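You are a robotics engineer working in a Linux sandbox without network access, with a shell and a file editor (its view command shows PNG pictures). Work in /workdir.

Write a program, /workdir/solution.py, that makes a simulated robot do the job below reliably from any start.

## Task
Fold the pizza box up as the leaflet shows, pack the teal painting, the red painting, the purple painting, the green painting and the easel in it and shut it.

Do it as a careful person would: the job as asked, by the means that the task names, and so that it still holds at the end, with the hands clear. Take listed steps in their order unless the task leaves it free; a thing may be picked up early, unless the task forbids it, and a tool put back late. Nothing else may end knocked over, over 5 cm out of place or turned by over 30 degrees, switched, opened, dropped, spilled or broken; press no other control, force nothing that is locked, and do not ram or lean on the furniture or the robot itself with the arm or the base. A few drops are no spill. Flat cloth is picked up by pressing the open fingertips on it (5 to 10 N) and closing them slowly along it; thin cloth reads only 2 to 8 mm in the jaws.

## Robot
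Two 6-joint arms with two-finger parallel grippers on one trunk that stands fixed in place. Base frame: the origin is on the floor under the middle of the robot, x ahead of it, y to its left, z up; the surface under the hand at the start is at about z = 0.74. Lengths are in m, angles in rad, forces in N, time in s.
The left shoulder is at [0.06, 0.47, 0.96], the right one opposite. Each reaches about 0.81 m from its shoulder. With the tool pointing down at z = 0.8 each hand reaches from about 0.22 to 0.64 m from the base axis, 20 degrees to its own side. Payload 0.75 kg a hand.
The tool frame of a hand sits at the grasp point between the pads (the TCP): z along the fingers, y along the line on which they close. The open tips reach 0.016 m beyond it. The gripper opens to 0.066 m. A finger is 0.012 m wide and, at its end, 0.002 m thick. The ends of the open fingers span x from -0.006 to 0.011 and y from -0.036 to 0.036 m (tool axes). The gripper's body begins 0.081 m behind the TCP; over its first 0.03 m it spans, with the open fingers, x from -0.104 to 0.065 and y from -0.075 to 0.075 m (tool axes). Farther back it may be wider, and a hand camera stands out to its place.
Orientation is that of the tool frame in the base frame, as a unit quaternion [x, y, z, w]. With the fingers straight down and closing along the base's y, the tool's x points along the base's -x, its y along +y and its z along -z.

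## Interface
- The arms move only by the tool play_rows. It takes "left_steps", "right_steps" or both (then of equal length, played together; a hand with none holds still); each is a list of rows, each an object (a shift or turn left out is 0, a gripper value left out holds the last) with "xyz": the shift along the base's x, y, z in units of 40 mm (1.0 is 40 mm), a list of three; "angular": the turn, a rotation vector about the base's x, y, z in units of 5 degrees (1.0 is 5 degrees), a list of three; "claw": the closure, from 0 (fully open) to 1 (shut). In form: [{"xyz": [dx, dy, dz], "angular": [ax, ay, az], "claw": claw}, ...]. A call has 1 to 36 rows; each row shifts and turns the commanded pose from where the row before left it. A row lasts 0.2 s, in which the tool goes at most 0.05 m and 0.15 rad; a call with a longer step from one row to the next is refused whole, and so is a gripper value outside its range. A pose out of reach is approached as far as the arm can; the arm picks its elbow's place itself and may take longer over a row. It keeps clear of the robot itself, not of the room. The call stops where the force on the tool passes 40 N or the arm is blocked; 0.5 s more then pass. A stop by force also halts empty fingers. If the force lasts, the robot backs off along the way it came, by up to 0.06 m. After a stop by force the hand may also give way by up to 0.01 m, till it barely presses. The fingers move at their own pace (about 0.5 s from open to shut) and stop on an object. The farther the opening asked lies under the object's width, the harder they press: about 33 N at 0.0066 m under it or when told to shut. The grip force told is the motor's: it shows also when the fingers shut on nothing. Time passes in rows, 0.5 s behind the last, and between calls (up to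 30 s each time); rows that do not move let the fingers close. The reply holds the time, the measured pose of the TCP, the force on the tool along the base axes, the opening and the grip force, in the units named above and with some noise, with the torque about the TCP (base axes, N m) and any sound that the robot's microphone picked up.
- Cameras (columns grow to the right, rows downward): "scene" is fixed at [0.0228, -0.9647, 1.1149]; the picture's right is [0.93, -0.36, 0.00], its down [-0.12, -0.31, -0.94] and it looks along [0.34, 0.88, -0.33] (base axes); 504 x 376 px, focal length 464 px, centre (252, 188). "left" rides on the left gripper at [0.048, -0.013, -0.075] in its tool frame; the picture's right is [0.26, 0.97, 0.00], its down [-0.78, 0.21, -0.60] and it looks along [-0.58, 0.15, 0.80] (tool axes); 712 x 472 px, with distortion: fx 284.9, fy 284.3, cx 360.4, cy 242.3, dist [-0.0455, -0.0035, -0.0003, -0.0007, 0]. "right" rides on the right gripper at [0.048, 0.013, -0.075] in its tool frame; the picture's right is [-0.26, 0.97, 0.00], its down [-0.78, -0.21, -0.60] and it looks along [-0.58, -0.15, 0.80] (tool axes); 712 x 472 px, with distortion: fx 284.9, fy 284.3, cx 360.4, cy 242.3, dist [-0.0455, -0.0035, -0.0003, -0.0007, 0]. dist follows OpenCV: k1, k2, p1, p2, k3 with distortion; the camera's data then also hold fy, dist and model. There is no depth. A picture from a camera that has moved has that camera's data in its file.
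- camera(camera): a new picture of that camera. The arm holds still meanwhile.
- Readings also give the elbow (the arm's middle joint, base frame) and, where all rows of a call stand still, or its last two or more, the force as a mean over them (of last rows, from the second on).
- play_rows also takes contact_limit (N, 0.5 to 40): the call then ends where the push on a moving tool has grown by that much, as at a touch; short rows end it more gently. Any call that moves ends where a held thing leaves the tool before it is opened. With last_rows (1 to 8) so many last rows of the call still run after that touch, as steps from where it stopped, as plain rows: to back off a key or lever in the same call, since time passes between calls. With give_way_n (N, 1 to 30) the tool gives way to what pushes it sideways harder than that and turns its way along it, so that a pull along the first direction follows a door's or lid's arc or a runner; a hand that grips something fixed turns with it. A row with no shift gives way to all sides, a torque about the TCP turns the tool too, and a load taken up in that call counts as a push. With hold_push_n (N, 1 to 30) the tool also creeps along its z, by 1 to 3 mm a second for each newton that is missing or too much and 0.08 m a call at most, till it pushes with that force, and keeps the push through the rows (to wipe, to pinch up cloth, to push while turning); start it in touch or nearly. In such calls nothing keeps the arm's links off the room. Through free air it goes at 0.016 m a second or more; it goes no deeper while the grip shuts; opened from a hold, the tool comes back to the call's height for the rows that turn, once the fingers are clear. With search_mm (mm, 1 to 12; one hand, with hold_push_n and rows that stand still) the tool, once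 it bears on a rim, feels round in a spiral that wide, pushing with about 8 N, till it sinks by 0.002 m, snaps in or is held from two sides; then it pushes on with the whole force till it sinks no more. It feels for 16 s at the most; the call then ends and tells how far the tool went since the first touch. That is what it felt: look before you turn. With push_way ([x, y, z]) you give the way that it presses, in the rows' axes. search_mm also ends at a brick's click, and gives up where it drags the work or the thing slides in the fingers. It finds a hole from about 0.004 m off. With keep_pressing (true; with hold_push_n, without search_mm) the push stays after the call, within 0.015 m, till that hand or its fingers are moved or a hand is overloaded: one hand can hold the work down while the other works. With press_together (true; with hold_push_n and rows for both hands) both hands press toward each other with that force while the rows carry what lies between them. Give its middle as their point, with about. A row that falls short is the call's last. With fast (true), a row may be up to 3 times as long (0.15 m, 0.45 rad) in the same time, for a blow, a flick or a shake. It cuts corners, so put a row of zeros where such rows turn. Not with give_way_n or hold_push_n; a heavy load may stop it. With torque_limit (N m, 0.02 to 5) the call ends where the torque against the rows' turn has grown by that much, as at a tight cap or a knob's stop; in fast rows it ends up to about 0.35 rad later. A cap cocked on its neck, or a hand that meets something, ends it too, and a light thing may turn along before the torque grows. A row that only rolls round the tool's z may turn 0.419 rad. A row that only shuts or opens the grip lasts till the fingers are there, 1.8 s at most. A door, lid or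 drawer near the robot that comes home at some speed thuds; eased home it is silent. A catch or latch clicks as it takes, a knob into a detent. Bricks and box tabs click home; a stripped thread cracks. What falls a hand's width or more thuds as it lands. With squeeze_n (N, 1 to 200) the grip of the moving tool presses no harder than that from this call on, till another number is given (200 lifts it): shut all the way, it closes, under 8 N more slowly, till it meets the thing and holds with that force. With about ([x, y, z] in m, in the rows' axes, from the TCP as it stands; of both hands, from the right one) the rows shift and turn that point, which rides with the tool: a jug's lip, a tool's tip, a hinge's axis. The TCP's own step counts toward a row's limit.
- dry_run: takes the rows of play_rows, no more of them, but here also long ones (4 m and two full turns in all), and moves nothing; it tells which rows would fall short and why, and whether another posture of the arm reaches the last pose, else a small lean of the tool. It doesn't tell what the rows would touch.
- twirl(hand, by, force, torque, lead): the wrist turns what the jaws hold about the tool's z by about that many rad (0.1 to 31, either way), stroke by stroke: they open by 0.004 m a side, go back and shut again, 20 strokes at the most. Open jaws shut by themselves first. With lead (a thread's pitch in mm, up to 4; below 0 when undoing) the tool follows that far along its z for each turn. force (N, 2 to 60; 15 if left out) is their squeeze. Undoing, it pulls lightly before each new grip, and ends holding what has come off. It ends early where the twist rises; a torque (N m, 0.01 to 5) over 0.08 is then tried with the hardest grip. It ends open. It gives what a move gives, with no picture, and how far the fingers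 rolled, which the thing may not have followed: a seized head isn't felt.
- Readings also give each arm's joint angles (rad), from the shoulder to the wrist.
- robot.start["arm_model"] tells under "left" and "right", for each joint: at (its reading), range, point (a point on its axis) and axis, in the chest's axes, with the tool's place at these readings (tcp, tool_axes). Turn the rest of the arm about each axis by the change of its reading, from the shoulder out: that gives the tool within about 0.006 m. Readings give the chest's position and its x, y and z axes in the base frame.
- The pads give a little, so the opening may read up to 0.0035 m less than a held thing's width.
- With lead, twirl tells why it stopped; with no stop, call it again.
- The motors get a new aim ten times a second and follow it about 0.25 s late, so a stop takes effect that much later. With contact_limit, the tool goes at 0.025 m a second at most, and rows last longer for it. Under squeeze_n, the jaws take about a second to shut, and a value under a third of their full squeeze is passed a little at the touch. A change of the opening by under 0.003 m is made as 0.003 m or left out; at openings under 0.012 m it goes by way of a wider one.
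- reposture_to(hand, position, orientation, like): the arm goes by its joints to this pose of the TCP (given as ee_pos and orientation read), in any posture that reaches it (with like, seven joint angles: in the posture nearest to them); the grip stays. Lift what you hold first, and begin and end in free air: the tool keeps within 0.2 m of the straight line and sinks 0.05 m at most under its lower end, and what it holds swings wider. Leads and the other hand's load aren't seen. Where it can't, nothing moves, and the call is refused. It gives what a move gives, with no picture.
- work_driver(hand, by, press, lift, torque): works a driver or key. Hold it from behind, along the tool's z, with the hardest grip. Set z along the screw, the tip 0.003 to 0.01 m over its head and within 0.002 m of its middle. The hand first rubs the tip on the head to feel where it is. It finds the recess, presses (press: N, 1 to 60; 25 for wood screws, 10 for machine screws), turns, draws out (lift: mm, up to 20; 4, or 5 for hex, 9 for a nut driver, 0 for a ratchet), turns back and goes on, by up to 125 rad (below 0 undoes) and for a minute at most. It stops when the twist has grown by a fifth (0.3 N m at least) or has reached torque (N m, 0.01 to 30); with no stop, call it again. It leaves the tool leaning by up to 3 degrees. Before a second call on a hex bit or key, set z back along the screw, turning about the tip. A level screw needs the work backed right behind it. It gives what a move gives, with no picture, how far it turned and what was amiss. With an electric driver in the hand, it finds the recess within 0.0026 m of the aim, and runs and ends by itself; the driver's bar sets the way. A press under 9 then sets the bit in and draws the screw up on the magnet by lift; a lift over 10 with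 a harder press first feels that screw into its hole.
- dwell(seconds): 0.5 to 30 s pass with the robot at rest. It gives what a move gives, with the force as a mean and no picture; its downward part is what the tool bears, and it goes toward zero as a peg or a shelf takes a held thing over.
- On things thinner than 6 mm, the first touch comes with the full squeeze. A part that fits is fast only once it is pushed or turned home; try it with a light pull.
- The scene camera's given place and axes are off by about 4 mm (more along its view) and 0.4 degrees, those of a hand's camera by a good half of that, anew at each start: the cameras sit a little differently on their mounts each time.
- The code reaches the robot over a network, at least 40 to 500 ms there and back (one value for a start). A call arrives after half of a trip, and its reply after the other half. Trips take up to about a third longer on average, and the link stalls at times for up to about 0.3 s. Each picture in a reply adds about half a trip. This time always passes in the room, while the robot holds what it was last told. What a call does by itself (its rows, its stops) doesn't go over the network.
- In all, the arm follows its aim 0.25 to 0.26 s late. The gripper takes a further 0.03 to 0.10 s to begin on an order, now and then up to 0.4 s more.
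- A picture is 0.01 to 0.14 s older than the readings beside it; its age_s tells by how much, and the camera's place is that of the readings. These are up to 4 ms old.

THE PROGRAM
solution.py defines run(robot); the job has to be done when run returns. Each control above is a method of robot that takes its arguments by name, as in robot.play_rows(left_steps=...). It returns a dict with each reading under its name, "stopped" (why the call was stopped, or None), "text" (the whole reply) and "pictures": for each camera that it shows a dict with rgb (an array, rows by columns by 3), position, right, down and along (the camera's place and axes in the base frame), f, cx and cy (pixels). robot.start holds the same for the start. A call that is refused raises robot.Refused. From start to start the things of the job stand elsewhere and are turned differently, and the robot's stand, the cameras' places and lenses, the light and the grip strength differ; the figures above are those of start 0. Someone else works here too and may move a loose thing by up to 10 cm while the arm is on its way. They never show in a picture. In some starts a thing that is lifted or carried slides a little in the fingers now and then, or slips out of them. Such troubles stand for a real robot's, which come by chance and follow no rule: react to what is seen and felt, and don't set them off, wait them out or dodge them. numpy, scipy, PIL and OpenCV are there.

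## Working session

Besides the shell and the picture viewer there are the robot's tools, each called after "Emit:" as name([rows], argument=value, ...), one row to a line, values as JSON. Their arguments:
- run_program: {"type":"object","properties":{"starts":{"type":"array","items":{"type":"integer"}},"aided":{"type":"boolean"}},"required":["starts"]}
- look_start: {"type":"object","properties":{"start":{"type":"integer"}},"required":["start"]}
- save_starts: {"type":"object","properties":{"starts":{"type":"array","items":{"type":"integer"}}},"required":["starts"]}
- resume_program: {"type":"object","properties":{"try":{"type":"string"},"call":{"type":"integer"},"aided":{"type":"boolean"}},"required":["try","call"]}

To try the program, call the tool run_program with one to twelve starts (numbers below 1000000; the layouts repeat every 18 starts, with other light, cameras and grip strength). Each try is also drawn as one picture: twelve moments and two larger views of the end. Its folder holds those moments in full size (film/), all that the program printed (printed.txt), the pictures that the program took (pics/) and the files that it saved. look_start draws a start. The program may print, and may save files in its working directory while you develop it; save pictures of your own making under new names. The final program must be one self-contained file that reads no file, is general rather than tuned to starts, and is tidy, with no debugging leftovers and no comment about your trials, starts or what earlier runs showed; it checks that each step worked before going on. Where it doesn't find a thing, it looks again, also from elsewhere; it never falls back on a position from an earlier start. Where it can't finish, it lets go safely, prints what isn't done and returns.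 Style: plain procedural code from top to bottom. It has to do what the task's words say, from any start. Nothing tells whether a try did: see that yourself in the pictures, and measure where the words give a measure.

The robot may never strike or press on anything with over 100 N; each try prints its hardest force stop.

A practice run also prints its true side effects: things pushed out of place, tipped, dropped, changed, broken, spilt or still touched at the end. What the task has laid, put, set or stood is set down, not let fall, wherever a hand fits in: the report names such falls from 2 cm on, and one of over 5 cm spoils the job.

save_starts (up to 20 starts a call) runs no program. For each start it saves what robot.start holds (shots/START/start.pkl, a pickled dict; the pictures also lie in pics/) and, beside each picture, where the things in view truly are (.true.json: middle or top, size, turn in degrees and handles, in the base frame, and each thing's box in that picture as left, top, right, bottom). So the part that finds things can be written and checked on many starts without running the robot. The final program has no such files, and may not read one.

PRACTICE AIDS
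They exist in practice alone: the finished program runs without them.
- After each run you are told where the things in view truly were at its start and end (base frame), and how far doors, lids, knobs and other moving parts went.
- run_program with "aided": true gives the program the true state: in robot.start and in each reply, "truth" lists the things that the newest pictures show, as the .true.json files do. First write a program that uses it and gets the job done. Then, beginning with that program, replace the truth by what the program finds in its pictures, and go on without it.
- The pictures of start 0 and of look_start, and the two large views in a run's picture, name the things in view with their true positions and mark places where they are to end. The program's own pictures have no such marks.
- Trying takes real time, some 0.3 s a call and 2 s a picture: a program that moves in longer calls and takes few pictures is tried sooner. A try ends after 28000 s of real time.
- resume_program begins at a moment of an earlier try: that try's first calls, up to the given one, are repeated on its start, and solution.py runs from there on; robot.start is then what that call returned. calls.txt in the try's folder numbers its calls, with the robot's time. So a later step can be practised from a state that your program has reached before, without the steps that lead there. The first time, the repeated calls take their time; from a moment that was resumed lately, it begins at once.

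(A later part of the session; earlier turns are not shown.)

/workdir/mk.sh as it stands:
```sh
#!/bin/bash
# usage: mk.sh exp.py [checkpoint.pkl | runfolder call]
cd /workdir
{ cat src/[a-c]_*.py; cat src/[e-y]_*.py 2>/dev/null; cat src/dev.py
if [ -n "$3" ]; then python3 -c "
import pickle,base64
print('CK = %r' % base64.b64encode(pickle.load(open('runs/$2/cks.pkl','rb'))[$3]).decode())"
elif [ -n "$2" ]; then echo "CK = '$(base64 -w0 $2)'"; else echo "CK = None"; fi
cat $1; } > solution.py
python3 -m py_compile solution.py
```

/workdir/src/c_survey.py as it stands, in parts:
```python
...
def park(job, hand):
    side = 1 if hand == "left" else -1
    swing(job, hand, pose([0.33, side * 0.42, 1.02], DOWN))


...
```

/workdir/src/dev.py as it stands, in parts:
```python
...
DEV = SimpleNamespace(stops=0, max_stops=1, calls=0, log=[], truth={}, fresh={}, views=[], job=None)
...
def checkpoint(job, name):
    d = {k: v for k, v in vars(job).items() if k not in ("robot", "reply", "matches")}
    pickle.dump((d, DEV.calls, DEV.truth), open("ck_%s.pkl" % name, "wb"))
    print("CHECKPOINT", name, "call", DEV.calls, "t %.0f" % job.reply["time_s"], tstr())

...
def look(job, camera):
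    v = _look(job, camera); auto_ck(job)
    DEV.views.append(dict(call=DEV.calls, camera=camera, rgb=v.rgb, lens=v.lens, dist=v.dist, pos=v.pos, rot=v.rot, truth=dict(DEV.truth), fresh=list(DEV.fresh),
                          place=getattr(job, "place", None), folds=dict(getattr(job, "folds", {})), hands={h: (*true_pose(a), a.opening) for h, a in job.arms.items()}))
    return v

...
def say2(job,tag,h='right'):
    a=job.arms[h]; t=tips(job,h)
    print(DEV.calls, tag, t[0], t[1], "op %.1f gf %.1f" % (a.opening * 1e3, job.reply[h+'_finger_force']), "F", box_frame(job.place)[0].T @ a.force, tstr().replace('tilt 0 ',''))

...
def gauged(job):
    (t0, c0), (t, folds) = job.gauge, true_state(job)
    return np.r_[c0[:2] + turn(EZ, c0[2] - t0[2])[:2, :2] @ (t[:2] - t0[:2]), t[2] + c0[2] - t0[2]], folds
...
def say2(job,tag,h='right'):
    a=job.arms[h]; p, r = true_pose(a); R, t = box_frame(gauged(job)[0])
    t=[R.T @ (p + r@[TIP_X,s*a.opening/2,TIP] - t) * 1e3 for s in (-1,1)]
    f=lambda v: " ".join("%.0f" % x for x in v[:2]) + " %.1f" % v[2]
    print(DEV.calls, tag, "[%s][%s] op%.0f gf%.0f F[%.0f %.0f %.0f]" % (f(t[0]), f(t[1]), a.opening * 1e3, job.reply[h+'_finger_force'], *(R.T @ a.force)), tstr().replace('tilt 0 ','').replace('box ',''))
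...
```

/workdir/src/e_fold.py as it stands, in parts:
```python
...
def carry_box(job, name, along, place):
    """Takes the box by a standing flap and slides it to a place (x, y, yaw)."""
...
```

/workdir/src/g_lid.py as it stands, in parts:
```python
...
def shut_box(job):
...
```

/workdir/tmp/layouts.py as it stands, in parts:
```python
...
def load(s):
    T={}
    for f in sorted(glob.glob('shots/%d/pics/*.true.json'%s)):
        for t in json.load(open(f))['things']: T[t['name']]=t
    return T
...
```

```bash
cd /workdir; cat src/g_lid.py; for f in x36 x35 x32; do echo "#### $f"; cat dev/$f.py; done
```

```text
# ---------------------------------------------------------------- the lid

def on_lid(back, lid, reach, inside=0.0):
    """(y, z) in the box frame of a point of the lid, reach from its crease."""
    return mm(-91.5, 1.5) + 0.0481 * ray(180 - back) + reach * ray(180 - back - lid) + inside * ray(90 - back - lid)


def shared(angle):
    """How the back wall's crease and the lid's share a turn of the lid."""
    lid = max(min(angle / 3, 13), angle - 89)
    return angle - lid, lid


def lift_lid(job, end):
    """Pinches the lid's flap and lifts the lid, so that it stays far enough off the table to get behind it."""
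    out, flap = -box_frame(job.place)[0][:, 1], job.folds["flap"]

    def grip(angle, hold, opening, reach=0.018):
        point = on_lid(*shared(angle), 0.174) + reach * ray(180 - angle - flap)
        return by_finger(in_box(job, 0, *(1000 * point)), across(out, EZ, flap - 90 + 0.95 * angle, *hold), 0, opening)

    start = job.folds["back"] + job.folds["lid"]
    hold, room = best_hold(job, lambda hold: [grip(start, hold, 0, 0.08)] + [grip(a, hold, 0) for a in np.linspace(start, end, 5)],
                           other=balls_now(job, "left"))
    swing(job, "right", grip(start, hold, 0.03, 0.08))
    move(job, "right", grip(start, hold, 0.03), step=0.012)
    play(job, {"right": [grip(start, hold, 0)] * 8}, free=False, squeeze_n=25)
    play(job, {"right": [grip(a, hold, 0) for a in np.arange(start + 2, end + 1, 2)]}, free=False)
    take_reply(job, job.robot.dwell(seconds=3))
    say2(job, "lifted")
    play(job, {"right": [grip(a, hold, 0) for a in np.arange(end, 29, -3)]}, free=False)
    play(job, {"right": [grip(30, hold, 0.04)] * 3}, free=False, squeeze_n=200)
    move(job, "right", grip(30, hold, 0.04, 0.08), step=0.012)


def behind_lid(job, angle, hold, back_off=0.02, push=2.0, opening=0.0, folds=None):
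    """The pose with the right hand's front fingertip on the lid's outer face, back_off from its end.
    While the lid is low, the lid's end rides on the finger's slope instead."""
    rot = box_frame(job.place)[0]
    lean = np.interp(angle, [64, 110, 160], [50, 22, 15])
    tip = on_lid(*(folds or shared(angle)), 0.1755, -CARD / 2) - back_off * ray(min(180 - angle, 66 + lean)) - mm(2, 0)
    return by_finger(in_box(job, 0, *(1000 * tip)), across(-rot[:, 1], EZ, -lean, *hold), -hold[0], opening,
                     push * rot @ np.r_[0, ray(90 - angle)])


def get_behind_lid(job, hold):
    back = -box_frame(job.place)[0][:, 1]
    point = behind_lid(job, job.folds["back"] + job.folds["lid"], hold, push=0, folds=(job.folds["back"], job.folds["lid"]))
    swing(job, "right", pose(point.pos + 0.05 * back + 0.1 * EZ, point.rot, 0.0))
    move(job, "right", pose(point.pos + 0.035 * back, point.rot, 0.0), point, step=0.012)


def fingertip(job, hand, finger):
    """(y, z) in the box frame of a fingertip's inner edge."""
    pos, rot = true_pose(job.arms[hand])
    box_rot, origin = box_frame(job.place)
    return (box_rot.T @ (pos + tip_lever(rot, finger, job.arms[hand].opening) - origin))[1:]


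def astride(job, hold, forward, down):
    """The right hand's pose with one fingertip behind the back wall and the other on the lid, which stands at 150 degrees."""
    box_rot = box_frame(job.place)[0]
    rot, force = across(-box_rot[:, 1], EZ, -42.5, *hold), down * box_rot @ np.r_[0, ray(-60)]
    point = by_finger(in_box(job, 0, -94, 34), rot, hold[0], 0.063, forward * box_rot[:, 1])
    point.wrench = point.wrench + np.r_[force, np.cross(tip_lever(rot, -hold[0], 0.063), force)]
    return point


def from_front(job, hold, tip, opening=0.0, force=(0, 0), lean=42):
    """The left hand's pose, leaning out over the front wall, with the lower fingertip at (y, z) in the box frame."""
    box_rot = box_frame(job.place)[0]
    return by_finger(in_box(job, 0, *(1000 * tip)), across(box_rot[:, 1], EZ, -lean, *hold), hold[0], opening,
                     box_rot @ np.r_[0, force])


def on_flap(angle, flap):
    """(y, z) of the point of the flap's outer face where the finger pushes it, the lid standing at an angle."""
    return on_lid(86, angle - 86, 0.174) + 0.023 * ray(180 - angle - flap) - CARD / 2 * ray(90 - angle - flap)


def push_lid_over(job):
    """The right hand gets behind the lid and pushes it over, coming down to its hinge; returns its hold."""
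    def point(angle, hold):
        back_off = np.interp(angle, [85, 130, 148], [0.02, 0.07, 0.125])
        return behind_lid(job, angle, hold, back_off, 0.28 / (0.1755 - back_off), np.interp(angle, [100, 140], [0, 0.063]))

    start = job.folds["back"] + job.folds["lid"]
    hold, room = best_hold(job, lambda hold: [point(angle, hold) for angle in np.linspace(start, 148, 9)]
                           + [astride(job, hold, 0, 0)], other=balls_now(job, "left"))
    print("push", hold, room)
    get_behind_lid(job, hold)
    play(job, {"right": [point(angle, hold) for angle in np.r_[np.arange(start + 1, 130, 1.5), 130:149]]}, free=False)
    move(job, "right", astride(job, hold, 1, 6), step=0.005, free=False)
    return hold


def tuck_flap(job, left, right):
    """The left hand takes the lid by its corner, bends the flap in against the right hand, and leads it into the box."""
    rest, heel, lead = job.folds["flap"], fingertip(job, "right", right[0])[0], np.zeros(2)
    pos, rot = true_pose(job.arms["left"])
    ready = from_front(job, left, on_flap(150, rest) + mm(8, 12), 0.031)
    move(job, "left", pose(pos + 0.003 * EZ, rot, 0.0), from_front(job, left, mm(135, 70)),
         from_front(job, left, mm(135, 150), 0.031), ready, step=0.012)
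    settle(job, "left", ready); tell(job, "ready", left, right)
    stages = np.array([(148, rest - 4), (155, rest + 4), (158, 82), (160, 96), (162, 102), (167, 102), (172, 101), (173, 100)])
    for last, stage in zip(stages, stages[1:]):
        paths, shift = {"left": [], "right": []}, [fingertip(job, "right", right[0])[0] - heel, 0]
        for angle, flap in np.vstack([np.linspace(last, stage, 3 + int(np.abs((stage - last) / [1, 3]).max()))[1:], stage]):
            push = 9 * np.clip((flap - rest) / 40, 0, 1)
            paths["left"].append(from_front(job, left, on_flap(angle, flap) + shift + lead, 0.031, push * ray(90 - angle - flap) - [0, 1.5]))
            paths["right"].append(astride(job, right, 1 + 0.7 * push, np.interp(angle, [150, 160], [6, 2])))
        play(job, paths, free=False)
        miss = on_flap(*stage) + [fingertip(job, "right", right[0])[0] - heel, 0] - fingertip(job, "left", left[0])
        lead = np.clip(lead + 0.6 * miss, -0.012, 0.012)
        tell(job, "%d/%d" % tuple(stage), left, right)
    tip = fingertip(job, "left", left[0])
    play(job, {"left": path_through(job, "left", [from_front(job, left, tip + mm(10, 3), 0.044)], 0.004),
               "right": [astride(job, right, push, 2) for push in (5, 3, 1)]}, free=False)
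    tell(job, "let go", left, right)
    job.place = job.place + np.r_[box_frame(job.place)[0][:2, 1] * (fingertip(job, "right", right[0])[0] - heel + 0.003), 0]
    move(job, "left", from_front(job, left, mm(100, 110), 0.044), from_front(job, left, mm(62, 100)), step=0.012)
    move(job, "left", from_front(job, left, mm(62, 70), 0, (0, -4)), from_front(job, left, mm(62, 53), 0, (0, -14)), step=0.004, free=False)
    tell(job, "pressed", left, right)


def shut_box(job):
    left, room = best_hold(job, lambda hold: [from_front(job, hold, mm(*tip)) for tip in ((135, 150), (60, 100), (60, 50))], hand="left")
    print("left", left, room)
    swing(job, "left", from_front(job, left, mm(84, 130)))
    move(job, "left", from_front(job, left, mm(84, 57)), step=0.012)
    settle(job, "left", from_front(job, left, mm(84, 57)))
    move(job, "left", from_front(job, left, mm(84, 52)), from_front(job, left, mm(84, 52), 0, (-2, -16)), step=0.004, free=False)
    say2(job, "anchor", "left")
    right = push_lid_over(job)
    tuck_flap(job, left, right)
    pos, rot = true_pose(job.arms["right"])
    back = -box_frame(job.place)[0][:, 1]
    move(job, "right", pose(pos + 0.01 * back + 0.005 * EZ, rot, JAW), pose(pos + 0.03 * back + 0.08 * EZ, rot, JAW), step=0.012)
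    take_reply(job, job.robot.dwell(seconds=3))
    lift_off(job, "left", 0.1)
    tell(job, "off", left, right)
#### x36
def experiment(job):
    DEV.max_stops=0; look(job,'scene')
    job.place, job.folds = gauged(job)
    carry_box(job,'far side',-20,np.array([0.35,-0.19,0.0])); look(job,'scene'); job.place, job.folds = gauged(job); checkpoint(job,'far')
    shut_box(job); look(job,'scene'); say2(job,'end')
#### x35
def boxed(job, point):
    rot, origin = box_frame(job.place)
    return rot.T @ (point - origin)
def astride(job, hold, angle, forward=0.0, down=4.0, heel=mm(-94, 34)):
    """rear fingertip behind the back wall, the front one on the lid"""
    R = box_frame(job.place)[0]
    gap = (mm(-91.5, 49.6) - heel) @ ray(270 - angle) + CARD / 2
    lean = 180 - angle + np.degrees(np.arcsin(gap / 0.063))
    rot = across(-R[:, 1], EZ, -lean, *hold)
    p = by_finger(in_box(job, 0, *(1000 * heel)), rot, hold[0], 0.063, forward * R[:, 1])
    f = down * R @ np.r_[0, ray(90 - angle)]
    p.wrench = p.wrench + np.r_[f, np.cross(tip_lever(rot, -hold[0], 0.063), f)]
    return p
def on_flap(job, point, force, opening=0.04, tilt=40):
    rot = box_frame(job.place)[0]
    tool = rot @ deg(EZ, -90) @ deg(EY, -tilt) @ DOWN
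    lever, force = tool @ [-0.002, 0, TIP], rot @ np.r_[0, force]
    return pose(in_box(job, 0, *(1000 * point)) - lever, tool, opening, np.r_[force, np.cross(lever, force)])
def flap_point(angle, flap, reach, gap=0.0, back=85):
    return on_lid(back, angle - back, 0.174) + reach * ray(180 - angle - flap) - (CARD / 2 + gap) * ray(90 - angle - flap)
def close(job):
    L=job.arms['left']; Rr=job.arms['right']; R=box_frame(job.place)[0]; X=0
    def anchor_pose(h,f=0): return leaning(L,in_box(job,0,88,51)+h*EZ,40,0.04,force=-f*EZ,heading=np.degrees(job.place[2])-90)
    swing(job,'left',anchor_pose(0.08)); move(job,'left',anchor_pose(0.005),step=0.012); move(job,'left',anchor_pose(0),anchor_pose(0,18),step=0.004,free=False)
    job.place, job.folds = gauged(job); a0=job.folds['back']+job.folds['lid']; say2(job,'anchor','left')
    S=lambda k: np.interp(k,[85,130,148],[0.02,0.07,0.125]); O=lambda k: np.interp(k,[100,140],[0,0.063])
    P=lambda k: 0.28/(0.1755-S(k)) if k>80 else 2
    hold,room=best_hold(job,lambda h:[behind_lid(job,a,h,X,S(a),0,O(a)) for a in np.linspace(a0,148,9)]+[astride(job,h,150),astride(job,h,175)],other=balls_now(job,'left')); print(hold,room)
    job.hold=hold
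    get_behind_lid(job,hold,X)
    play(job,{'right':[behind_lid(job,k,hold,X,S(k),P(k),O(k)) for k in np.r_[np.arange(a0+1,130,1.5),np.arange(130,149)]]},free=False); say2(job,'148')
    move(job,'right',astride(job,hold,150,1,6),step=0.005,free=False); say2(job,'straddle')
    checkpoint(job,'astride')
    tuck(job)
def tell(job,tag):
    place,f=gauged(job); j=moved(job,place); L=job.arms['left']; Rr=job.arms['right']; R=box_frame(place)[0]
    p,r=true_pose(L); c=boxed(j,p+tip_lever(r,job.lhold[0],L.opening))[1:]; a=f['back']+f['lid']
    d=c-on_lid(f['back'],f['lid'],0.174); p,r=true_pose(Rr)
    A=boxed(j,p+tip_lever(r,-job.hold[0],Rr.opening))[1:]; B=boxed(j,p+tip_lever(r,job.hold[0],Rr.opening))[1:]
    e=on_lid(f['back'],f['lid'],0.174)+0.0407*ray(180-a-f['flap'])
    print(DEV.calls,tag,'b%.0f a%.0f f%.0f rho%.0f gap%.1f'%(f['back'],a,f['flap'],1e3*d@ray(180-a-f['flap']),1e3*d@ray(270-a-f['flap'])-1.5),'c',c*1e3,'e',e*1e3,'Agap%.1f'%(1e3*(A-on_lid(f['back'],0,0))@ray(270-a)-1.5),'B',B*1e3,'FL',(R.T@L.force)[1:],'FR',(R.T@Rr.force)[1:],'box%.1f'%(1e3*boxed(job,np.r_[place[:2],0])[1]),'t',DEV.truth['pizza box']['tilt'])
def at_corner(job, hold, angle, flap, push=0.0, press=0.0, shift=np.zeros(2), reach=0.027, lean=None, slack=0.0):
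    """outer fingertip on the flap, inner one on the lid"""
    R = box_frame(job.place)[0]
    tip = flap_point(angle, flap, reach) + slack * ray(0)
    gap = (flap_point(angle, 0, 0) - tip) @ ray(270 - angle)
    lean = np.interp(flap, [50, 100], [8, 32]) if lean is None else lean
    opening = min(gap / np.sin(np.radians(lean + 180 - angle)), JAW)
    rot = across(R[:, 1], EZ, -lean, *hold)
    p = by_finger(in_box(job, 0, *(1000 * (tip + shift))), rot, hold[0], opening, push * R @ np.r_[0, ray(90 - angle - flap)])
    f = -press * EZ
    p.wrench = p.wrench + np.r_[f, np.cross(tip_lever(rot, -hold[0], opening), f)]
    return p
def on_top(job, hold, Y, z, lean, opening, press):
    R = box_frame(job.place)[0]
    return by_finger(in_box(job, 0, Y, z), across(R[:, 1], EZ, -lean, *hold), -hold[0], opening, -press * EZ)
def tuck(job):
    L=job.arms['left']; Rr=job.arms['right']; R=box_frame(job.place)[0]; hold=job.hold
    def heel():
        p,r=true_pose(Rr); return boxed(job,p+tip_lever(r,hold[0],Rr.opening))[1]
    def corner():
        p,r=true_pose(L); return boxed(job,p+tip_lever(r,lh[0],L.opening))[1:]
    ref=heel(); f0=job.folds['flap']; RHO=0.027
    opts=[(round(ease_of(L,[at_corner(job,(s,p),150,f0,shift=mm(10,30)),at_corner(job,(s,p),155,f0),at_corner(job,(s,p),172,103),on_top(job,(s,p),50,52,8,0.045,0)],balls_now(job,'right')),2),s,p) for s in (1,-1) for p in (0,-15,15)]; print(opts)
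    lh=job.lhold=max(opts)[1:]
    pos,rot=true_pose(L); move(job,'left',pose(pos+0.003*EZ,rot,0.04),pose(pos+0.01*EZ+0.04*R[:,1],rot,0.04),pose(pos+0.12*EZ+0.06*R[:,1],rot,0.04),step=0.012)
    swing(job,'left',at_corner(job,lh,150,f0,shift=mm(30,40)))
    pre=at_corner(job,lh,150,f0,shift=mm(4,10)); move(job,'left',pre,step=0.012); settle(job,'left',pre); tell(job,'pre')
    err=np.zeros(2)
    last=(148,f0)
    for a,f in ((156,f0),(159,78),(161,95),(163,102),(168,102),(172,100)):
        lp,rp=[],[]
        for t in np.r_[np.linspace(0,1,max(int(max((f-last[1])/3,a-last[0])),2)+1)[1:],1]:
            k,g=last[0]+t*(a-last[0]),last[1]+t*(f-last[1]); F=np.clip((g-f0)/45,0,1)*8
            lp.append(at_corner(job,lh,k,g,F,1.5,err+[heel()-ref,0])); rp.append(astride(job,hold,150,1+0.7*F,np.interp(k,[150,160],[6,2])))
        play(job,{'left':lp,'right':rp},free=False); last=a,f
        miss=flap_point(a,f,RHO)+[heel()-ref,0]-corner(); err+=0.6*miss
        tell(job,'%d/%d'%(a,f))
    checkpoint(job,'in')
    p,r=true_pose(L); t=1e3*boxed(job,p+tip_lever(r,-lh[0],L.opening)); o=L.opening
    lp=path_through(job,'left',[on_top(job,lh,t[1],t[2],30,o+0.01,2),on_top(job,lh,t[1]+2,60,15,o+0.012,5),on_top(job,lh,t[1]+2,52,8,o+0.012,12)],0.004,start=pose(p,r,o))
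    play(job,{'left':lp,'right':[astride(job,hold,150,k,2) for k in (5,3,2)]},free=False); tell(job,'pressed')
    pos,rot=true_pose(Rr); move(job,'right',pose(pos-0.01*R[:,1]+0.005*EZ,rot,Rr.opening),pose(pos-0.03*R[:,1]+0.08*EZ,rot,Rr.opening),step=0.012); tell(job,'right off')
    take_reply(job,job.robot.dwell(seconds=4))
    lift_off(job,'left',0.1); tell(job,'off'); take_reply(job,job.robot.dwell(seconds=20)); tell(job,'20s')
def experiment(job):
    DEV.max_stops=0; look(job,'scene')
    tuck(job); look(job,'scene'); look(job,'left')
#### x32
def raise_lid(job):
    hold_down(job,'left',in_box(job,-30,5,3),15,30)
    lift_lid(job,74); job.place, job.folds = gauged(job); say2(job,'released')
    a0=job.folds['back']+job.folds['lid']
    hold,room=best_hold(job,lambda h:[behind_lid(job,a,h,0) for a in np.linspace(a0,99,6)],other=balls_now(job,'left')); print(hold,room)
    get_behind_lid(job,hold,0)
    play(job,{'right':[behind_lid(job,k,hold,0) for k in np.arange(a0+2,100,2)]},free=False); say2(job,'99')
    take_reply(job,job.robot.dwell(seconds=3))
    play(job,{'right':[behind_lid(job,k,hold,0,push=0) for k in np.arange(98,30,-3)]},free=False); say2(job,'down')
    pos,rot=true_pose(job.arms['right']); move(job,'right',pose(pos-0.04*box_frame(job.place)[0][:,1]+0.03*EZ,rot,0))
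    lift_off(job,'left',0.1); checkpoint(job,'raised')
def close(job):
    L=job.arms['left']; R=box_frame(job.place)[0]; XL=-15; X=15
    def anchor_pose(h,f=0): return leaning(L,in_box(job,XL,88,51)+h*EZ,45,force=-f*EZ,heading=np.degrees(job.place[2])-90)
    hold_down(job,'left',in_box(job,XL,88,51),18,45,np.degrees(job.place[2])-90)
    job.place, job.folds = gauged(job); a0=job.folds['back']+job.folds['lid']
    S=lambda k: np.interp(k,[85,130,148],[0.02,0.07,0.125]); O=lambda k: np.interp(k,[100,140],[0,0.063])
    P=lambda k: 0.28/(0.1755-S(k)) if k>80 else 2
    def straddle(k,h,push=6): return behind_lid(job,k,h,X,0.125,push,0.063,43-(k-150)*0.55)
    hold,room=best_hold(job,lambda h:[behind_lid(job,a,h,X,S(a),0,O(a)) for a in np.linspace(a0,148,9)]+[straddle(150,h),straddle(172,h)],other=balls_now(job,'left')); print(hold,room)
    get_behind_lid(job,hold,X)
    for a,b in ((a0,100),(100,130),(130,148)):
        play(job,{'right':[behind_lid(job,k,hold,X,S(k),P(k),O(k)) for k in np.arange(a+1,b+0.1,1.5 if b<135 else 1)]},free=False); say2(job,'%d'%b)
    move(job,'right',straddle(150,hold),step=0.005,free=False); say2(job,'straddle')
    f0=job.folds['flap']; pre=on_flap(job,XL,150,f0,0.024,0,0.01)
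    pos,rot=true_pose(L); move(job,'left',pose(pos+0.003*EZ,rot,0),pose(pos+0.01*EZ+0.04*R[:,1],rot,0),pose(pre.pos+0.03*R[:,1],pre.rot,0),pre,step=0.012); settle(job,'left',pre); say2(job,'pre','left')
    F=lambda f: np.clip((f-f0)/40,0,1)*10
    for a,b in ((f0-10,75),(75,90),(90,101)):
        play(job,{'left':[on_flap(job,XL,np.interp(f,[f0,101],[150,156]),f,0.024,F(f)) for f in np.r_[np.arange(a,b,2.5),b]]},free=False); say2(job,'f%d'%b,'left')
    for a,b in ((156,163),(163,169)):
        ks=np.arange(a+1,b+0.1,1)
        play(job,{'left':[on_flap(job,XL,k,101,0.024,10) for k in ks],'right':[straddle(k-2,hold) for k in ks]},free=False); say2(job,'a%d'%b,'left')
    play(job,{'right':[straddle(k,hold,8) for k in np.arange(168,176)]},free=False); say2(job,'175')
    pos,rot=true_pose(L); move(job,'left',pose(pos+0.003*EZ+0.01*R[:,1],rot,0),pose(pos+0.01*EZ-0.06*rot[:,2],rot,0),step=0.008); say2(job,'left off')
    lift_off(job,'right',0.08); say2(job,'right off'); job.place=gauged(job)[0]
    hold_down(job,'right',in_box(job,0,55,57),12,10); say2(job,'pressed'); take_reply(job,job.robot.dwell(seconds=4))
    lift_off(job,'right',0.1); say2(job,'off'); take_reply(job,job.robot.dwell(seconds=20)); look(job,'right'); say2(job,'20s')
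def experiment(job):
    DEV.max_stops=1; look(job,'scene')
    job.place, job.folds = gauged(job)
    carry_box(job,'far side',-20,np.array([0.385,-0.15,0.1])); locate(job,'right')
    for name,along in (('near wing',-225),('far wing',-225)):
        hold,room=roll_hold(job,name,along,0.04,42,0.01)
        swing(job,'right',at(stance(job,name,along,0.012,hold),0,JAW,height=0.09)); locate(job,'right')
        hook_stroke(job,name,along,hold,162,4)
    locate(job,'right'); checkpoint(job,'wings')
    raise_lid(job); close(job)
```

```bash
cd /workdir; for f in x1 x22 x23 x24 x26 x27; do echo "#### $f"; cat dev/$f.py; done; cat tmp/off.py tmp/tr.py tmp/layouts.py
```

```text
#### x1

def run(robot):
    job = make_job(wrap(robot)); t0=time.time()
    survey(job)
    print('place',job.place*1e3,true_place()*1e3,[ (m.count,round(m.share,2)) for _,m in job.matches],time.time()-t0)
    print(np.degrees(job.arms['right'].flaw[:8])*10,job.arms['right'].flaw[8:]*1e3)
    park(job,'right')
    for x, y, distance, heading, pitch, roll in ((0,100,0.3,-60,10,0),(0,120,0.24,-100,20,0),(0,120,0.22,-20,10,-25),(0,130,0.22,-70,35,0),(0,150,0.24,-130,10,20),(0,150,0.22,20,0,-30)):
        print(calibrate_from(job,'left',viewpoint(in_box(job,x,y,0),distance,heading,pitch,roll=roll)))
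    print(np.degrees(job.arms['left'].flaw[:8])*10,job.arms['left'].flaw[8:]*1e3)
    park(job,'left')
    checkpoint(job,'cal')
    rng=np.random.default_rng(0)
    swing(job,'right',pose([0.38,-0.2,0.86],DOWN))
    for k in range(12):
        pt=pose(np.array([0.38,-0.2,0.86])+rng.normal(size=3)*[0.03,0.003][k%2],from_vec(rng.normal(size=3)*0.2)@DOWN) if k%2==0 else pose(pt.pos+rng.normal(size=3)*0.003,pt.rot)
        move(job,'right',pt); e=true_pose(job.arms['right'])[0]-pt.pos; c=DEV.calls
        settle(job,'right',pt); print(e*1e3,(true_pose(job.arms['right'])[0]-pt.pos)*1e3,DEV.calls-c)
    # gripper portraits
    swing(job,'right',pose([0.36,-0.08,0.88],DOWN,0.066))
    swing(job,'left',viewpoint(np.array([0.36,-0.08,0.95]),0.27,-90,62,opening=0.066))
    for hd,op in((0,0.066),(90,0.066),(90,0.0),(180-20,0.0),(-90,0.03)):
        swing(job,'right',pose([0.36,-0.08,0.88],deg(EZ,hd)@DOWN,op)); look(job,'left'); look(job,'right')
    dump()
#### x22
def experiment(job):
    DEV.max_stops=2
    for name,goal,wait in (('near side',130,30),('near side',130,90),('near side',140,30),('far side',140,4),('far side',140,30),('far side',148,10)):
        hold=flap_hold(job,name,0,80)
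        swing(job, "right", at(stance(job, name, 0, 0.012, hold), 0, JAW, height=0.09))
        locate(job, "right", name); print('--',name,goal,wait,tstr())
        hook_stroke(job,name,0,hold,goal,wait)
    take_reply(job, job.robot.dwell(seconds=30)); look(job,'right'); say2(job,'later')
#### x23
def experiment(job):
    DEV.max_stops=3
    lift_off(job,'left'); hold_down(job,'left',in_box(job,72,182,3),15,35,-72)
    fold_ear(job,'near front ear',145)
    lift_off(job,'left'); park(job,'left')
    name='top'; hold=flap_hold(job,name,0,40)
    for i in range(3):
        swing(job, "right", at(stance(job, name, 0, 0.012, hold), 0, JAW, height=0.09))
        locate(job, "right", name)
        angle=edge_of(job,name)[1]; print('angle %.1f'%angle)
        if angle < 3: pry_stroke(job, name, 0, hold, ((0.5, 8), (7, 10), (16, 10), (25, 9), (34, 8)))
        elif angle < 11: pry_stroke(job, name, 0, hold, ((2, 7), (11, 8), (21, 8), (32, 7)))
        else: break
    checkpoint(job,'pried')
#### x24
def nudge(job, rot, along, point, way, force):
    """shut fingertips touch point (Y,z in m), pushing in direction way (deg)"""
    R = box_frame(job.place)[0]; n = R @ np.r_[0, ray(way)]
    lever = rot @ [0.004 + 0.006 * np.clip(n @ rot[:, 0] / 0.3, -1, 1), 0, TIP]
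    return pose(in_box(job, along, *(1000 * point)) - lever, rot, 0.0, np.r_[force * n, np.cross(lever, force * n)])
def on_inner(front, top, inner, reach):
    a = np.cumsum([front, top, inner])
    return mm(91.5, 1.5) + WIDTHS["front"] * ray(a[0]) + WIDTHS["top"] * ray(a[1]) + reach * ray(a[2]) + CARD / 2 * ray(a[2] - 90)
def left_stroke(job):
    L, Rr = job.arms['left'], job.arms['right']; X=-60
    hold_down(job,'right',in_box(job,-35,-30,3),22,20)
    T0,I0=job.folds['top'],job.folds['inner']; T1,I1=T0*1.35+8,I0*1.3+7
    rot=leaning(L,in_box(job,X,90,0),40).rot
    def nose(f,t,i,depth): return on_inner(f,t,i,WIDTHS['inner'])-depth*ray(max(f+t+i,72))
    edge=on_inner(0,T0,I0,WIDTHS['inner']); print(edge*1e3)
    lift=[nudge(job,rot,X,nose(0,T0+k*(T1-T0),I0+k*(I1-I0),0.004)-[0.001+0.001*k,0],180,2) for k in (0,0.33,0.66,1)]
    lift+=[nudge(job,rot,X,nose(f,T1,I1,np.interp(f,[0,20,70],[0.004,0.008,0.02]))-[np.interp(f,[0,60],[0.002,0]),0],max(f+T1+I1+90,162),3) for f in np.arange(3,91,3)]
    I2=I0*1.6+12
    over=[nudge(job,rot,X,on_inner(90,t,I2,0.026),min(90+t+I2+100,270),min(4+(t-T1)/2,9)) for t in np.r_[np.arange(T1,90,4),90]]
    over+=[nudge(job,rot,X,on_inner(90,90,i,0.026),270,11) for i in np.linspace(I2,max(I2,20),3)]
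    start=[nudge(job,rot,X,np.array([edge[0]+d,z]),180,0) for d,z in ((0.03,0.07),(0.012,0.02),(0.006,max(edge[1]-0.004,0.009)))]
    print(ease_of(L,start+lift+over,balls_of(Rr,Rr.q)),ease_of(L,start+lift+over))
    swing(job,'left',start[0]); move(job,'left',*start[1:],step=0.012); settle(job,'left',start[-1]); say2(job,'start','left')
    for part in (lift[:6],lift[6:12],lift[12:20],lift[20:28],lift[28:],over[:5],over[5:10],over[10:]):
        play(job,{'left':part},free=False); say2(job,'p','left')
def straddle(job,X,hold,psi,lean,gap,press,height=0.0,reach=0.036):
    P=on_inner(90,90,psi-180,reach); stand=stance(job,'front',X,0,hold); stand.tip=in_box(job,X,*(1000*P))
    d=mm(93,50)-P; up=d@ray(lean+90)
    return at(stand,lean,max(d@ray(lean)-0.087*max(up,0),d[0]/ray(lean)[0])+gap,press,height=height)
def right_finish(job):
    L, Rr = job.arms['left'], job.arms['right']; X=45
    lift_off(job,'right',0.09); say2(job,'anchor off','left')
    lb=balls_of(L,true_joints(L))
    opts=[(ease_of(Rr,[straddle(job,X,(s,p),190,-3,0.012,0,0.04),straddle(job,X,(s,p),215,3,0.003,0),straddle(job,X,(s,p),270,10,0,0)],lb),s,p) for s in (1,-1) for p in (0,-10,10)]; print(opts)
    hold=max(opts)[1:]
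    move(job,'right',straddle(job,X,hold,190,-3,0.012,0,0.04)); move(job,'right',straddle(job,X,hold,190,-3,0.012,0,0.008),step=0.012); say2(job,'above')
    play(job,{'right':[straddle(job,X,hold,p,np.interp(p,[190,225],[-3,10]),np.interp(p,[190,210],[0.012,0.0]),min(p-185,8)) for p in np.r_[np.arange(190,216,3),215,215]]},free=False,squeeze_n=25); say2(job,'215')
    pos,rot=true_pose(L); move(job,'left',pose(pos+0.01*EZ,rot,0),pose(pos+0.02*EZ-0.06*rot[:,2],rot,0),step=0.012); say2(job,'left off')
    for a,b in ((215,235),(235,250),(250,262),(262,271)):
        play(job,{'right':[straddle(job,X,hold,p,np.interp(p,[190,225],[-3,10]),-0.002,8) for p in np.r_[np.arange(a,b,3),b,b]]},free=False); say2(job,'%d'%b)
    play(job,{'right':with_jaws([straddle(job,X,hold,270,10,0,8)]*5,0)},free=False,squeeze_n=200); say2(job,'shut')
    checkpoint(job,'shut')
def experiment(job):
    DEV.max_stops=1
    left_stroke(job); right_finish(job)
#### x26
def experiment(job):
    DEV.max_stops=1
    job.place, job.folds = gauged(job)
    L, Rr = job.arms['left'], job.arms['right']
    park(job,'left')
    tip=in_box(job,0,85.5,52)
    R=box_frame(job.place)[0]
    rot=R@DOWN
    rot=deg(R[:,1],-15)@R@deg(EZ,90)@DOWN
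    def point(h,f=0): return by_finger(tip+h*EZ,rot,0,0.0,-f*EZ)
    print(ease_of(Rr,[point(0.03),point(0)]))
    swing(job,'right',point(0.04)); move(job,'right',point(0.006),step=0.012); settle(job,'right',point(0.006)); say2(job,'above')
    for f in (4,10,16,22,28,32):
        move(job,'right',point(0,f),step=0.004,free=False); say2(job,'f%d'%f)
    take_reply(job,job.robot.dwell(seconds=4)); say2(job,'dw'); print(job.reply['text'])
    lift_off(job,'right',0.04); say2(job,'off')
#### x27
def experiment(job):
    DEV.max_stops=3
    job.place, job.folds = gauged(job)
    carry_box(job,'far side',-40,np.array([0.405,-0.245,0.05])); say2(job,'carried')
    for name,along in (('near wing',-225),('flap',0)):
        raise_flap(job,name,along,80)
        checkpoint(job,name.replace(' ','_'))
import sys,pickle
sys.path.insert(0,'/workdir')
from solution import *
def ck(run,call):
    d=pickle.loads(pickle.load(open('/workdir/runs/%s/cks.pkl'%run,'rb'))[call])
    return SimpleNamespace(**d[0])
import sys,glob,time
sys.path.insert(0,'/workdir')
from solution import *
def as_view(d):
    job=SimpleNamespace(arms={})
    v=make_view(job,'x',dict(rgb=d['rgb'],f=d['lens'][0,0],fy=d['lens'][1,1],cx=d['lens'][0,2],cy=d['lens'][1,2],dist=d['dist'],position=d['pos'],right=d['rot'][:,0],down=d['rot'][:,1],along=d['rot'][:,2]))
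    return v
def draw(v,place,folds):
    im=v.rgb[...,::-1].copy(); ch,px,n=silhouette(v,stacked_frames(place,folds)); off,found=find_edges(v,px,n,3)
    for p,o,f in zip(px,off,found): cv2.circle(im,tuple(np.round(p).astype(int)),1,(0,255,0) if f and abs(o)<1.3 else (0,0,255),-1)
    return im
if __name__=='__main__':
  rng=np.random.default_rng(0); ims=[]
  for run in sys.argv[1:]:
    for d in pickle.load(open(glob.glob('/workdir/runs/%s*/views.pkl'%run)[0],'rb')):
        if 'true' not in d: continue
        v=as_view(d); tp,tf=d['true']; pf=d['folds']
        name=max(CREASES,key=lambda n:abs(tf[n]-pf[n]))
        if abs(tf[name]-pf[name])<1: name='far side'
        t0=time.time(); p0=tp+rng.normal(size=3)*[0.008,0.008,0.04]
        fits=[fit_box([v],p0,{**tf,name:a},{name:25},(32,16,8,4,3)) for a in (5,30,55,80)]
        f=max(fits,key=lambda f:f.score)
        print(run,d['call'],name,'%.0f -> %.0f'%(tf[name],f.folds[name]),'err',(f.place-tp)*[1e3,1e3,57.3],'doubt',f.doubt*[1e3,1e3,57.3,1],f.count,'%.2f'%f.share,[(round(g.folds[name]),round(g.score)) for g in fits],'%.1fs'%(time.time()-t0))
        ims.append(draw(v,f.place,f.folds))
  ims=ims[::max(len(ims)//6,1)][:6]
  cv2.imwrite('a.png',np.vstack([np.hstack(ims[i:i+2]) for i in range(0,len(ims)-1,2)]))
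import sys,pickle,json,glob
sys.path.insert(0,'/workdir')
from solution import *
def load(s):
    T={}
    for f in sorted(glob.glob('shots/%d/pics/*.true.json'%s)):
        for t in json.load(open(f))['things']: T[t['name']]=t
    return T
if __name__=='__main__':
  tiles=[]
  for s in range(18):
    T=load(s); im=np.full((230,380,3),255,np.uint8); sc=280
    P=lambda p:(int(150-p[1]*sc),int(228-p[0]*sc))
    def poly(pts,c,fill=False):
        a=np.array([P(p) for p in pts],np.int32)
        cv2.fillPoly(im,[a],c) if fill else cv2.polylines(im,[a],True,c)
    for y in (0.47,-0.47):
        for r in (0.6,0.7): cv2.circle(im,P((0.06,y)),int(r*sc),(200,200,200))
    cv2.line(im,P((0.2,0.5)),P((0.2,-0.8)),(220,220,255)); cv2.line(im,P((0,0)),P((0.8,0)),(220,220,255))
    if 'pizza box' in T:
        b=T['pizza box']; pl=np.r_[b['centre'][:2],np.radians(b['yaw']%360-180)]; R,t=box_frame(pl)
        for p in PANELS.values(): poly(p.outline@R[:2,:2].T+t[:2],(30,90,160))
    for n,t in T.items():
        if 'pizza' in n or 'size' not in t: continue
        R=deg(EZ,t['yaw'])[:2,:2]; c=np.array(t.get('centre',t.get('top')))[:2]
        poly(np.array([[1,1],[1,-1],[-1,-1],[-1,1]])*np.array(t['size'][:2])/2@R.T+c,(0,0,0) if 'leaf' in n else (0,150,0) if 'board' in n else (200,0,0))
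    cv2.putText(im,str(s),(5,15),0,0.5,(0,0,0)); cv2.rectangle(im,(0,0),(379,229),(0,0,0)); tiles.append(im)
    print(s,[ (n,t.get('centre'),t.get('yaw'),t.get('size')) for n,t in T.items() if n in('box leaflet',) or 'board' in n], set(T)-{n for n in T if 'pizza' in n or 'painting' in n or 'easel' in n or 'leaflet' in n})
  cv2.imwrite('tmp/a.png',np.vstack([np.hstack(tiles[i:i+3]) for i in range(0,18,3)]))
```

View /workdir/tmp/layouts.png

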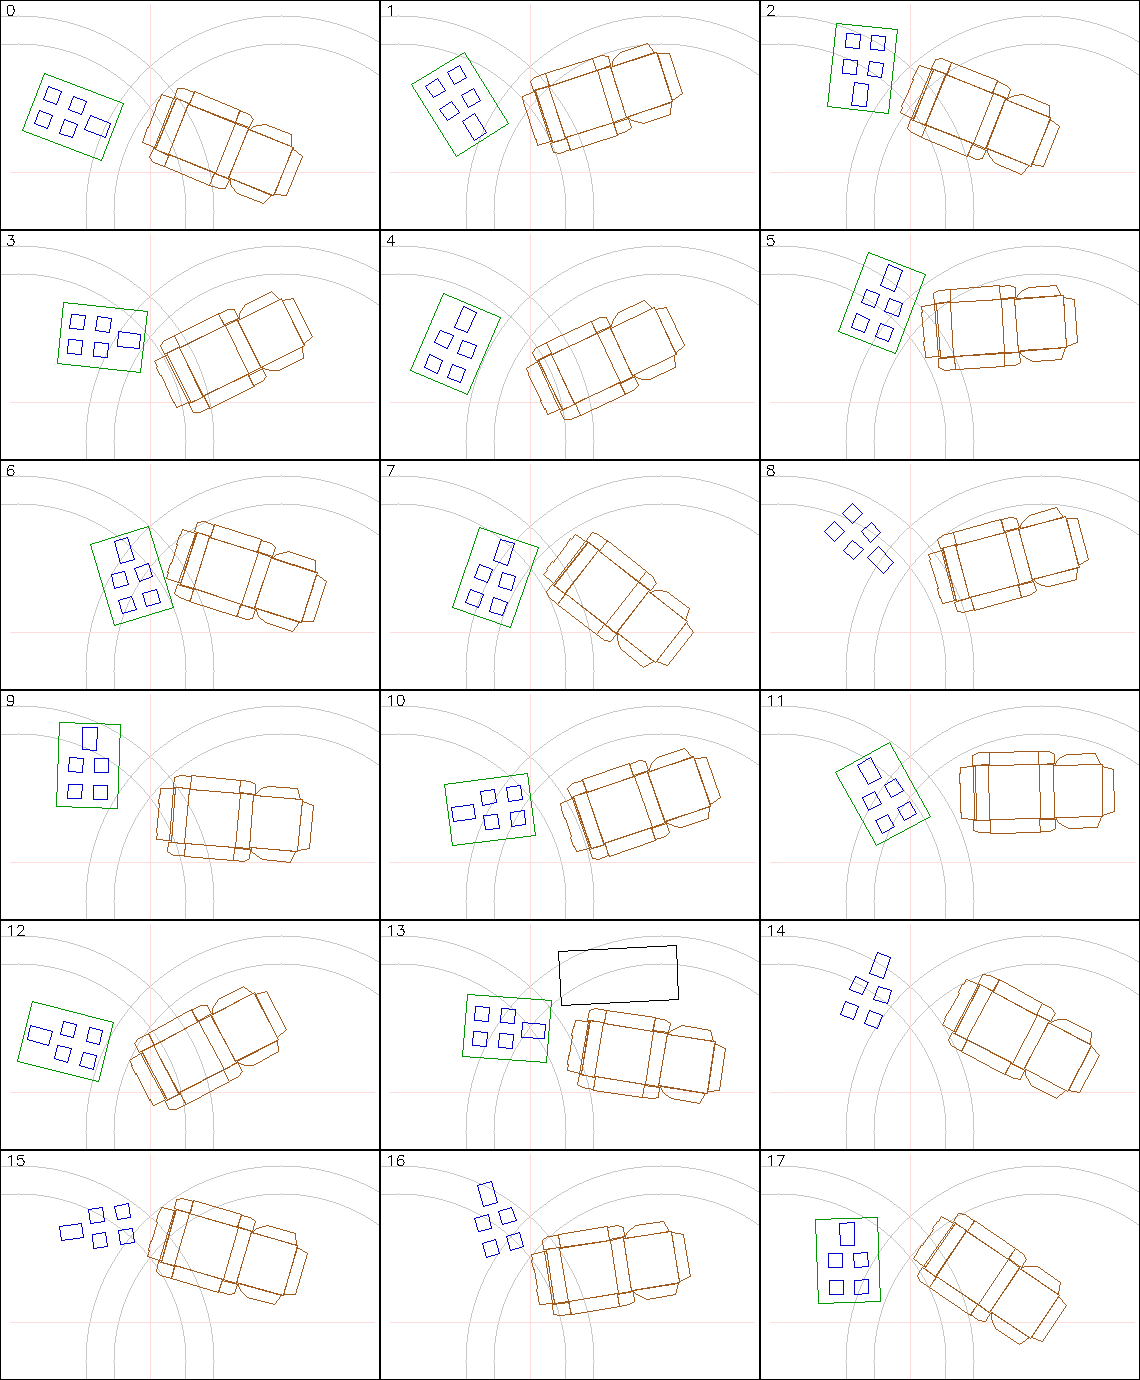

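```bash
cd /workdir; ls runs | tr '\n' ' '; ls runs/074_start16 runs/074_start16/film; cat runs/074_start16/printed.txt | cut -c1-200; ls shots; ls shots/16/pics; python3 -c "
import json
for t in json.load(open('shots/16/pics/000_scene.true.json'))['things']: print(t)
" | cut -c1-250
```

```text
002_start0 003_start1 003_start16 004_start16 005_start16 006_start16 007_start16 008_start16 009_start16 010_start16 011_start16 012_start16 013_start16 014_start16 015_start16 016_start10 016_start5 017_start5 018_start5 019_start5 020_start5 021_start5 022_start13 023_start5 024_start5 025_start5 026_start5 027_start5 028_start5 029_start5 030_start5 031_start5 032_start5 033_start5 034_start5 035_start5 036_start5 037_start5 038_start16 039_start16 040_start16 041_start16 042_start16 043_start16 044_start16 045_start16 046_start16 047_start16 048_start16 049_start16 050_start16 051_start16 052_start16 053_start16 054_start16 055_start16 056_start16 057_start16 058_start16 059_start16 060_start16 061_start16 062_start16 063_start16 064_start16 065_start16 066_start16 067_start16 068_start16 069_start16 070_start16 071_start16 072_start16 073_start16 074_start16 075_start16 076_start16 runs/074_start16:
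calls.txt
ck_in.pkl
cks.pkl
film
film.png
log.pkl
pics
printed.txt
solution.py
views.pkl

runs/074_start16/film:
00_1886s.png
01_1886s.png
02_1890s.png
03_1890s.png
04_1890s.png
05_1890s.png
06_1953s.png
07_1953s.png
08_1953s.png
09_1953s.png
10_1953s.png
11_1953s.png
[(np.float64(-1.01), 1, 0), (np.float64(0.1), 1, -15), (np.float64(-1.03), 1, 15), (np.float64(-1.01), -1, 0), (np.float64(-1.03), -1, -15), (np.float64(0.16), -1, 15)]
660 pre b90 a150 f54 rho20 gap8.8 c [ 82.5 137. ] e [ 97.4 119.1] Agap0.6 B [-95.5  33.3] FL [12.6 -1.1] FR [0.5 3.6] box1.9 t 0
661 156/53 b90 a157 f61 rho22 gap0.7 c [ 87.9 105.3] e [101.1  92.1] Agap5.8 B [-94.9  32.6] FL [-13.7  -0.8] FR [-0.8  2.4] box1.5 t 0
662 159/78 b88 a163 f82 rho22 gap-0.0 c [83.6 81.3] e [90.1 63.9] Agap10.6 B [-96.8  32.6] FL [-13.3  -1.5] FR [-2.5 -0.2] box1.5 t 0
663 161/95 b86 a163 f108 rho22 gap-0.5 c [72.1 77.8] e [70.9 59.3] Agap11.4 B [-97.7  32.9] FL [-10.7  -2.9] FR [-4.1 -3.2] box1.4 t 0
664 163/102 b86 a164 f120 rho22 gap-0.9 c [67.3 76.4] e [62.2 58.5] Agap12.1 B [-97.6  32.9] FL [-9.3 -2.8] FR [-4.9 -2.5] box1.2 t 0
665 168/102 b85 a161 f119 rho31 gap-0.5 c [64.6 76.2] e [61.9 66.6] Agap10.3 B [-98.   33.7] FL [-2.4  1.9] FR [-3. -1.] box2.6 t 0
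666 172/100 b86 a164 f118 rho36 gap-0.4 c [66.  61.6] e [63.9 57.1] Agap13.3 B [-97.8  33.8] FL [5.2 3.4] FR [-2.8 -0.8] box3.6 t 0
CHECKPOINT in call 666 t 1916 385 -144 y4 t0 | be89,89 w93,95,118 L86,78
667 pressed b87 a178 f88 rho6 gap0.1 c [82.  48.8] e [82.6 14.4] Agap24.7 B [-101.    33.8] FL [ 3.7 13.7] FR [-1.7  2.7] box8.6 t 0
668 right off b87 a178 f88 rho6 gap-0.2 c [81.7 48.7] e [82.6 14.1] Agap104.0 B [-130.5  112. ] FL [ 4.4 14.8] FR [ 1.5 -7.2] box9.2 t 0
670 off b87 a179 f88 rho-78 gap20.5 c [ 97.5 133.3] e [82.6 13.2] Agap106.8 B [-132.2  114.8] FL [-18.7  -1.2] FR [ 1.  -3.8] box10.8 t 0
671 20s b87 a179 f88 rho-84 gap20.8 c [ 97.5 139.4] e [82.6 13.2] Agap109.5 B [-132.4  117.3] FL [-4.7 -1. ] FR [ 0. -3.] box10.8 t 0
0
1
10
11
12
13
14
15
16
17
2
3
4
5
6
7
8
9
000_left.json
000_left.png
000_left.true.json
000_right.json
000_right.png
000_right.true.json
000_scene.json
000_scene.png
000_scene.true.json
{'name': 'pizza box', 'centre': [0.383, -0.211, 0.741], 'size': [0.193, 0.183, 0.003], 'yaw': -171.0, 'tilt': 0, 'foot_top_z': [0.74, 0.743], 'box': [248, 184, 345, 237]}
{'name': 'teal painting', 'centre': [0.462, 0.14, 0.757], 'size': [0.05, 0.05, 0.016], 'yaw': -74.0, 'tilt': 0, 'foot_top_z': [0.749, 0.765], 'box': [176, 286, 214, 316]}
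{'name': 'pizza box inside', 'top': [0.384, -0.213, 0.743], 'size': [0.166, 0.146], 'yaw': -171.0}
{'name': 'red painting', 'centre': [0.487, 0.054, 0.757], 'size': [0.05, 0.05, 0.016], 'yaw': -73.0, 'tilt': 0, 'foot_top_z': [0.749, 0.765], 'box': [187, 252, 220, 278]}
{'name': 'purple painting', 'centre': [0.553, 0.167, 0.757], 'size': [0.05, 0.05, 0.016], 'yaw': -75.0, 'tilt': 0, 'foot_top_z': [0.749, 0.765], 'box': [114, 284, 156, 314]}
{'name': 'green painting', 'centre': [0.579, 0.081, 0.757], 'size': [0.05, 0.05, 0.016], 'yaw': -72.0, 'tilt': 0, 'foot_top_z': [0.749, 0.765], 'box': [132, 251, 167, 275]}
{'name': 'easel', 'centre': [0.657, 0.151, 0.758], 'size': [0.052, 0.08, 0.018], 'yaw': -74.0, 'tilt': 0, 'foot_top_z': [0.749, 0.767], 'box': [61, 264, 116, 292]}
{'name': 'pizza box front wall', 'centre': [0.366, -0.097, 0.741], 'moves': 'turns', 'axis': [0.99, 0.15, 0.0], 'pivot': [0.369, -0.121, 0.741], 'now': -0.0, 'shut_open': [90.0, 0.0], 'box': [242, 226, 345, 252]}
{'name': 'pizza box wall top', 'centre': [0.362, -0.07, 0.741], 'moves': 'turns', 'axis': [0.99, 0.15, 0.0], 'pivot': [0.362, -0.073, 0.741], 'now': -0.0, 'shut_open': [90.0, 0.0], 'box': [244, 240, 343, 252]}
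{'name': 'pizza box left side', 'centre': [0.503, -0.193, 0.741], 'moves': 'turns', 'axis': [0.15, -0.99, 0.0], 'pivot': [0.479, -0.197, 0.741], 'now': 0.0, 'shut_open': [90.0, 0.0], 'box': [225, 183, 262, 226]}
{'name': 'pizza box right side', 'centre': [0.264, -0.23, 0.741], 'moves': 'turns', 'axis': [-0.15, 0.99, 0.0], 'pivot': [0.288, -0.226, 0.741], 'now': 0.0, 'shut_open': [90.0, 0.0], 'box': [344, 192, 369, 239]}
{'name': 'pizza box inner wall', 'centre': [0.358, -0.043, 0.741], 'handles': [[0.355, -0.028, 0.741]], 'moves': 'turns', 'axis': [0.99, 0.15, 0.0], 'pivot': [0.361, -0.067, 0.741], 'now': 0.0, 'shut_open': [90.0, 0.0], 'box': [240, 242, 342, 269]}
{'name': 'pizza box back wall', 'centre': [0.401, -0.326, 0.741], 'moves': 'turns', 'axis': [-0.99, -0.15, 0.0], 'pivot': [0.397, -0.302, 0.741], 'now': -0.0, 'shut_open': [90.0, 0.0], 'box': [263, 175, 345, 192]}
{'name': 'pizza box left front ear', 'centre': [0.485, -0.077, 0.741], 'handles': [[0.472, -0.056, 0.741]], 'moves': 'turns', 'axis': [0.99, 0.15, 0.0], 'pivot': [0.49, -0.106, 0.741], 'now': -0.0, 'shut_open': [90.0, 0.0], 'box': [221, 223, 246, 243
{'name': 'pizza box right front ear', 'centre': [0.246, -0.114, 0.741], 'handles': [[0.247, -0.09, 0.741]], 'moves': 'turns', 'axis': [0.99, 0.15, 0.0], 'pivot': [0.25, -0.143, 0.741], 'now': -0.0, 'shut_open': [90.0, 0.0], 'box': [346, 235, 369, 256
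{'name': 'pizza box left back ear', 'centre': [0.52, -0.307, 0.741], 'handles': [[0.513, -0.329, 0.741]], 'moves': 'turns', 'axis': [-0.99, -0.15, 0.0], 'pivot': [0.517, -0.28, 0.741], 'now': 0.0, 'shut_open': [90.0, 0.0], 'box': [244, 173, 265, 185]
```

```bash
cd /workdir; cat > dev/x36.py <<'EOF'
def experiment(job):
    DEV.max_stops=0; look(job,'scene')
    job.place, job.folds = gauged(job); park(job,'left')
    carry_box(job,'far side',-20,np.array([0.35,-0.19,0.0])); look(job,'scene'); job.place, job.folds = gauged(job); checkpoint(job,'far')
    shut_box(job); look(job,'scene'); say2(job,'end')
EOF
./mk.sh dev/x36.py 070_start16 644
```

```text
(no output)
```

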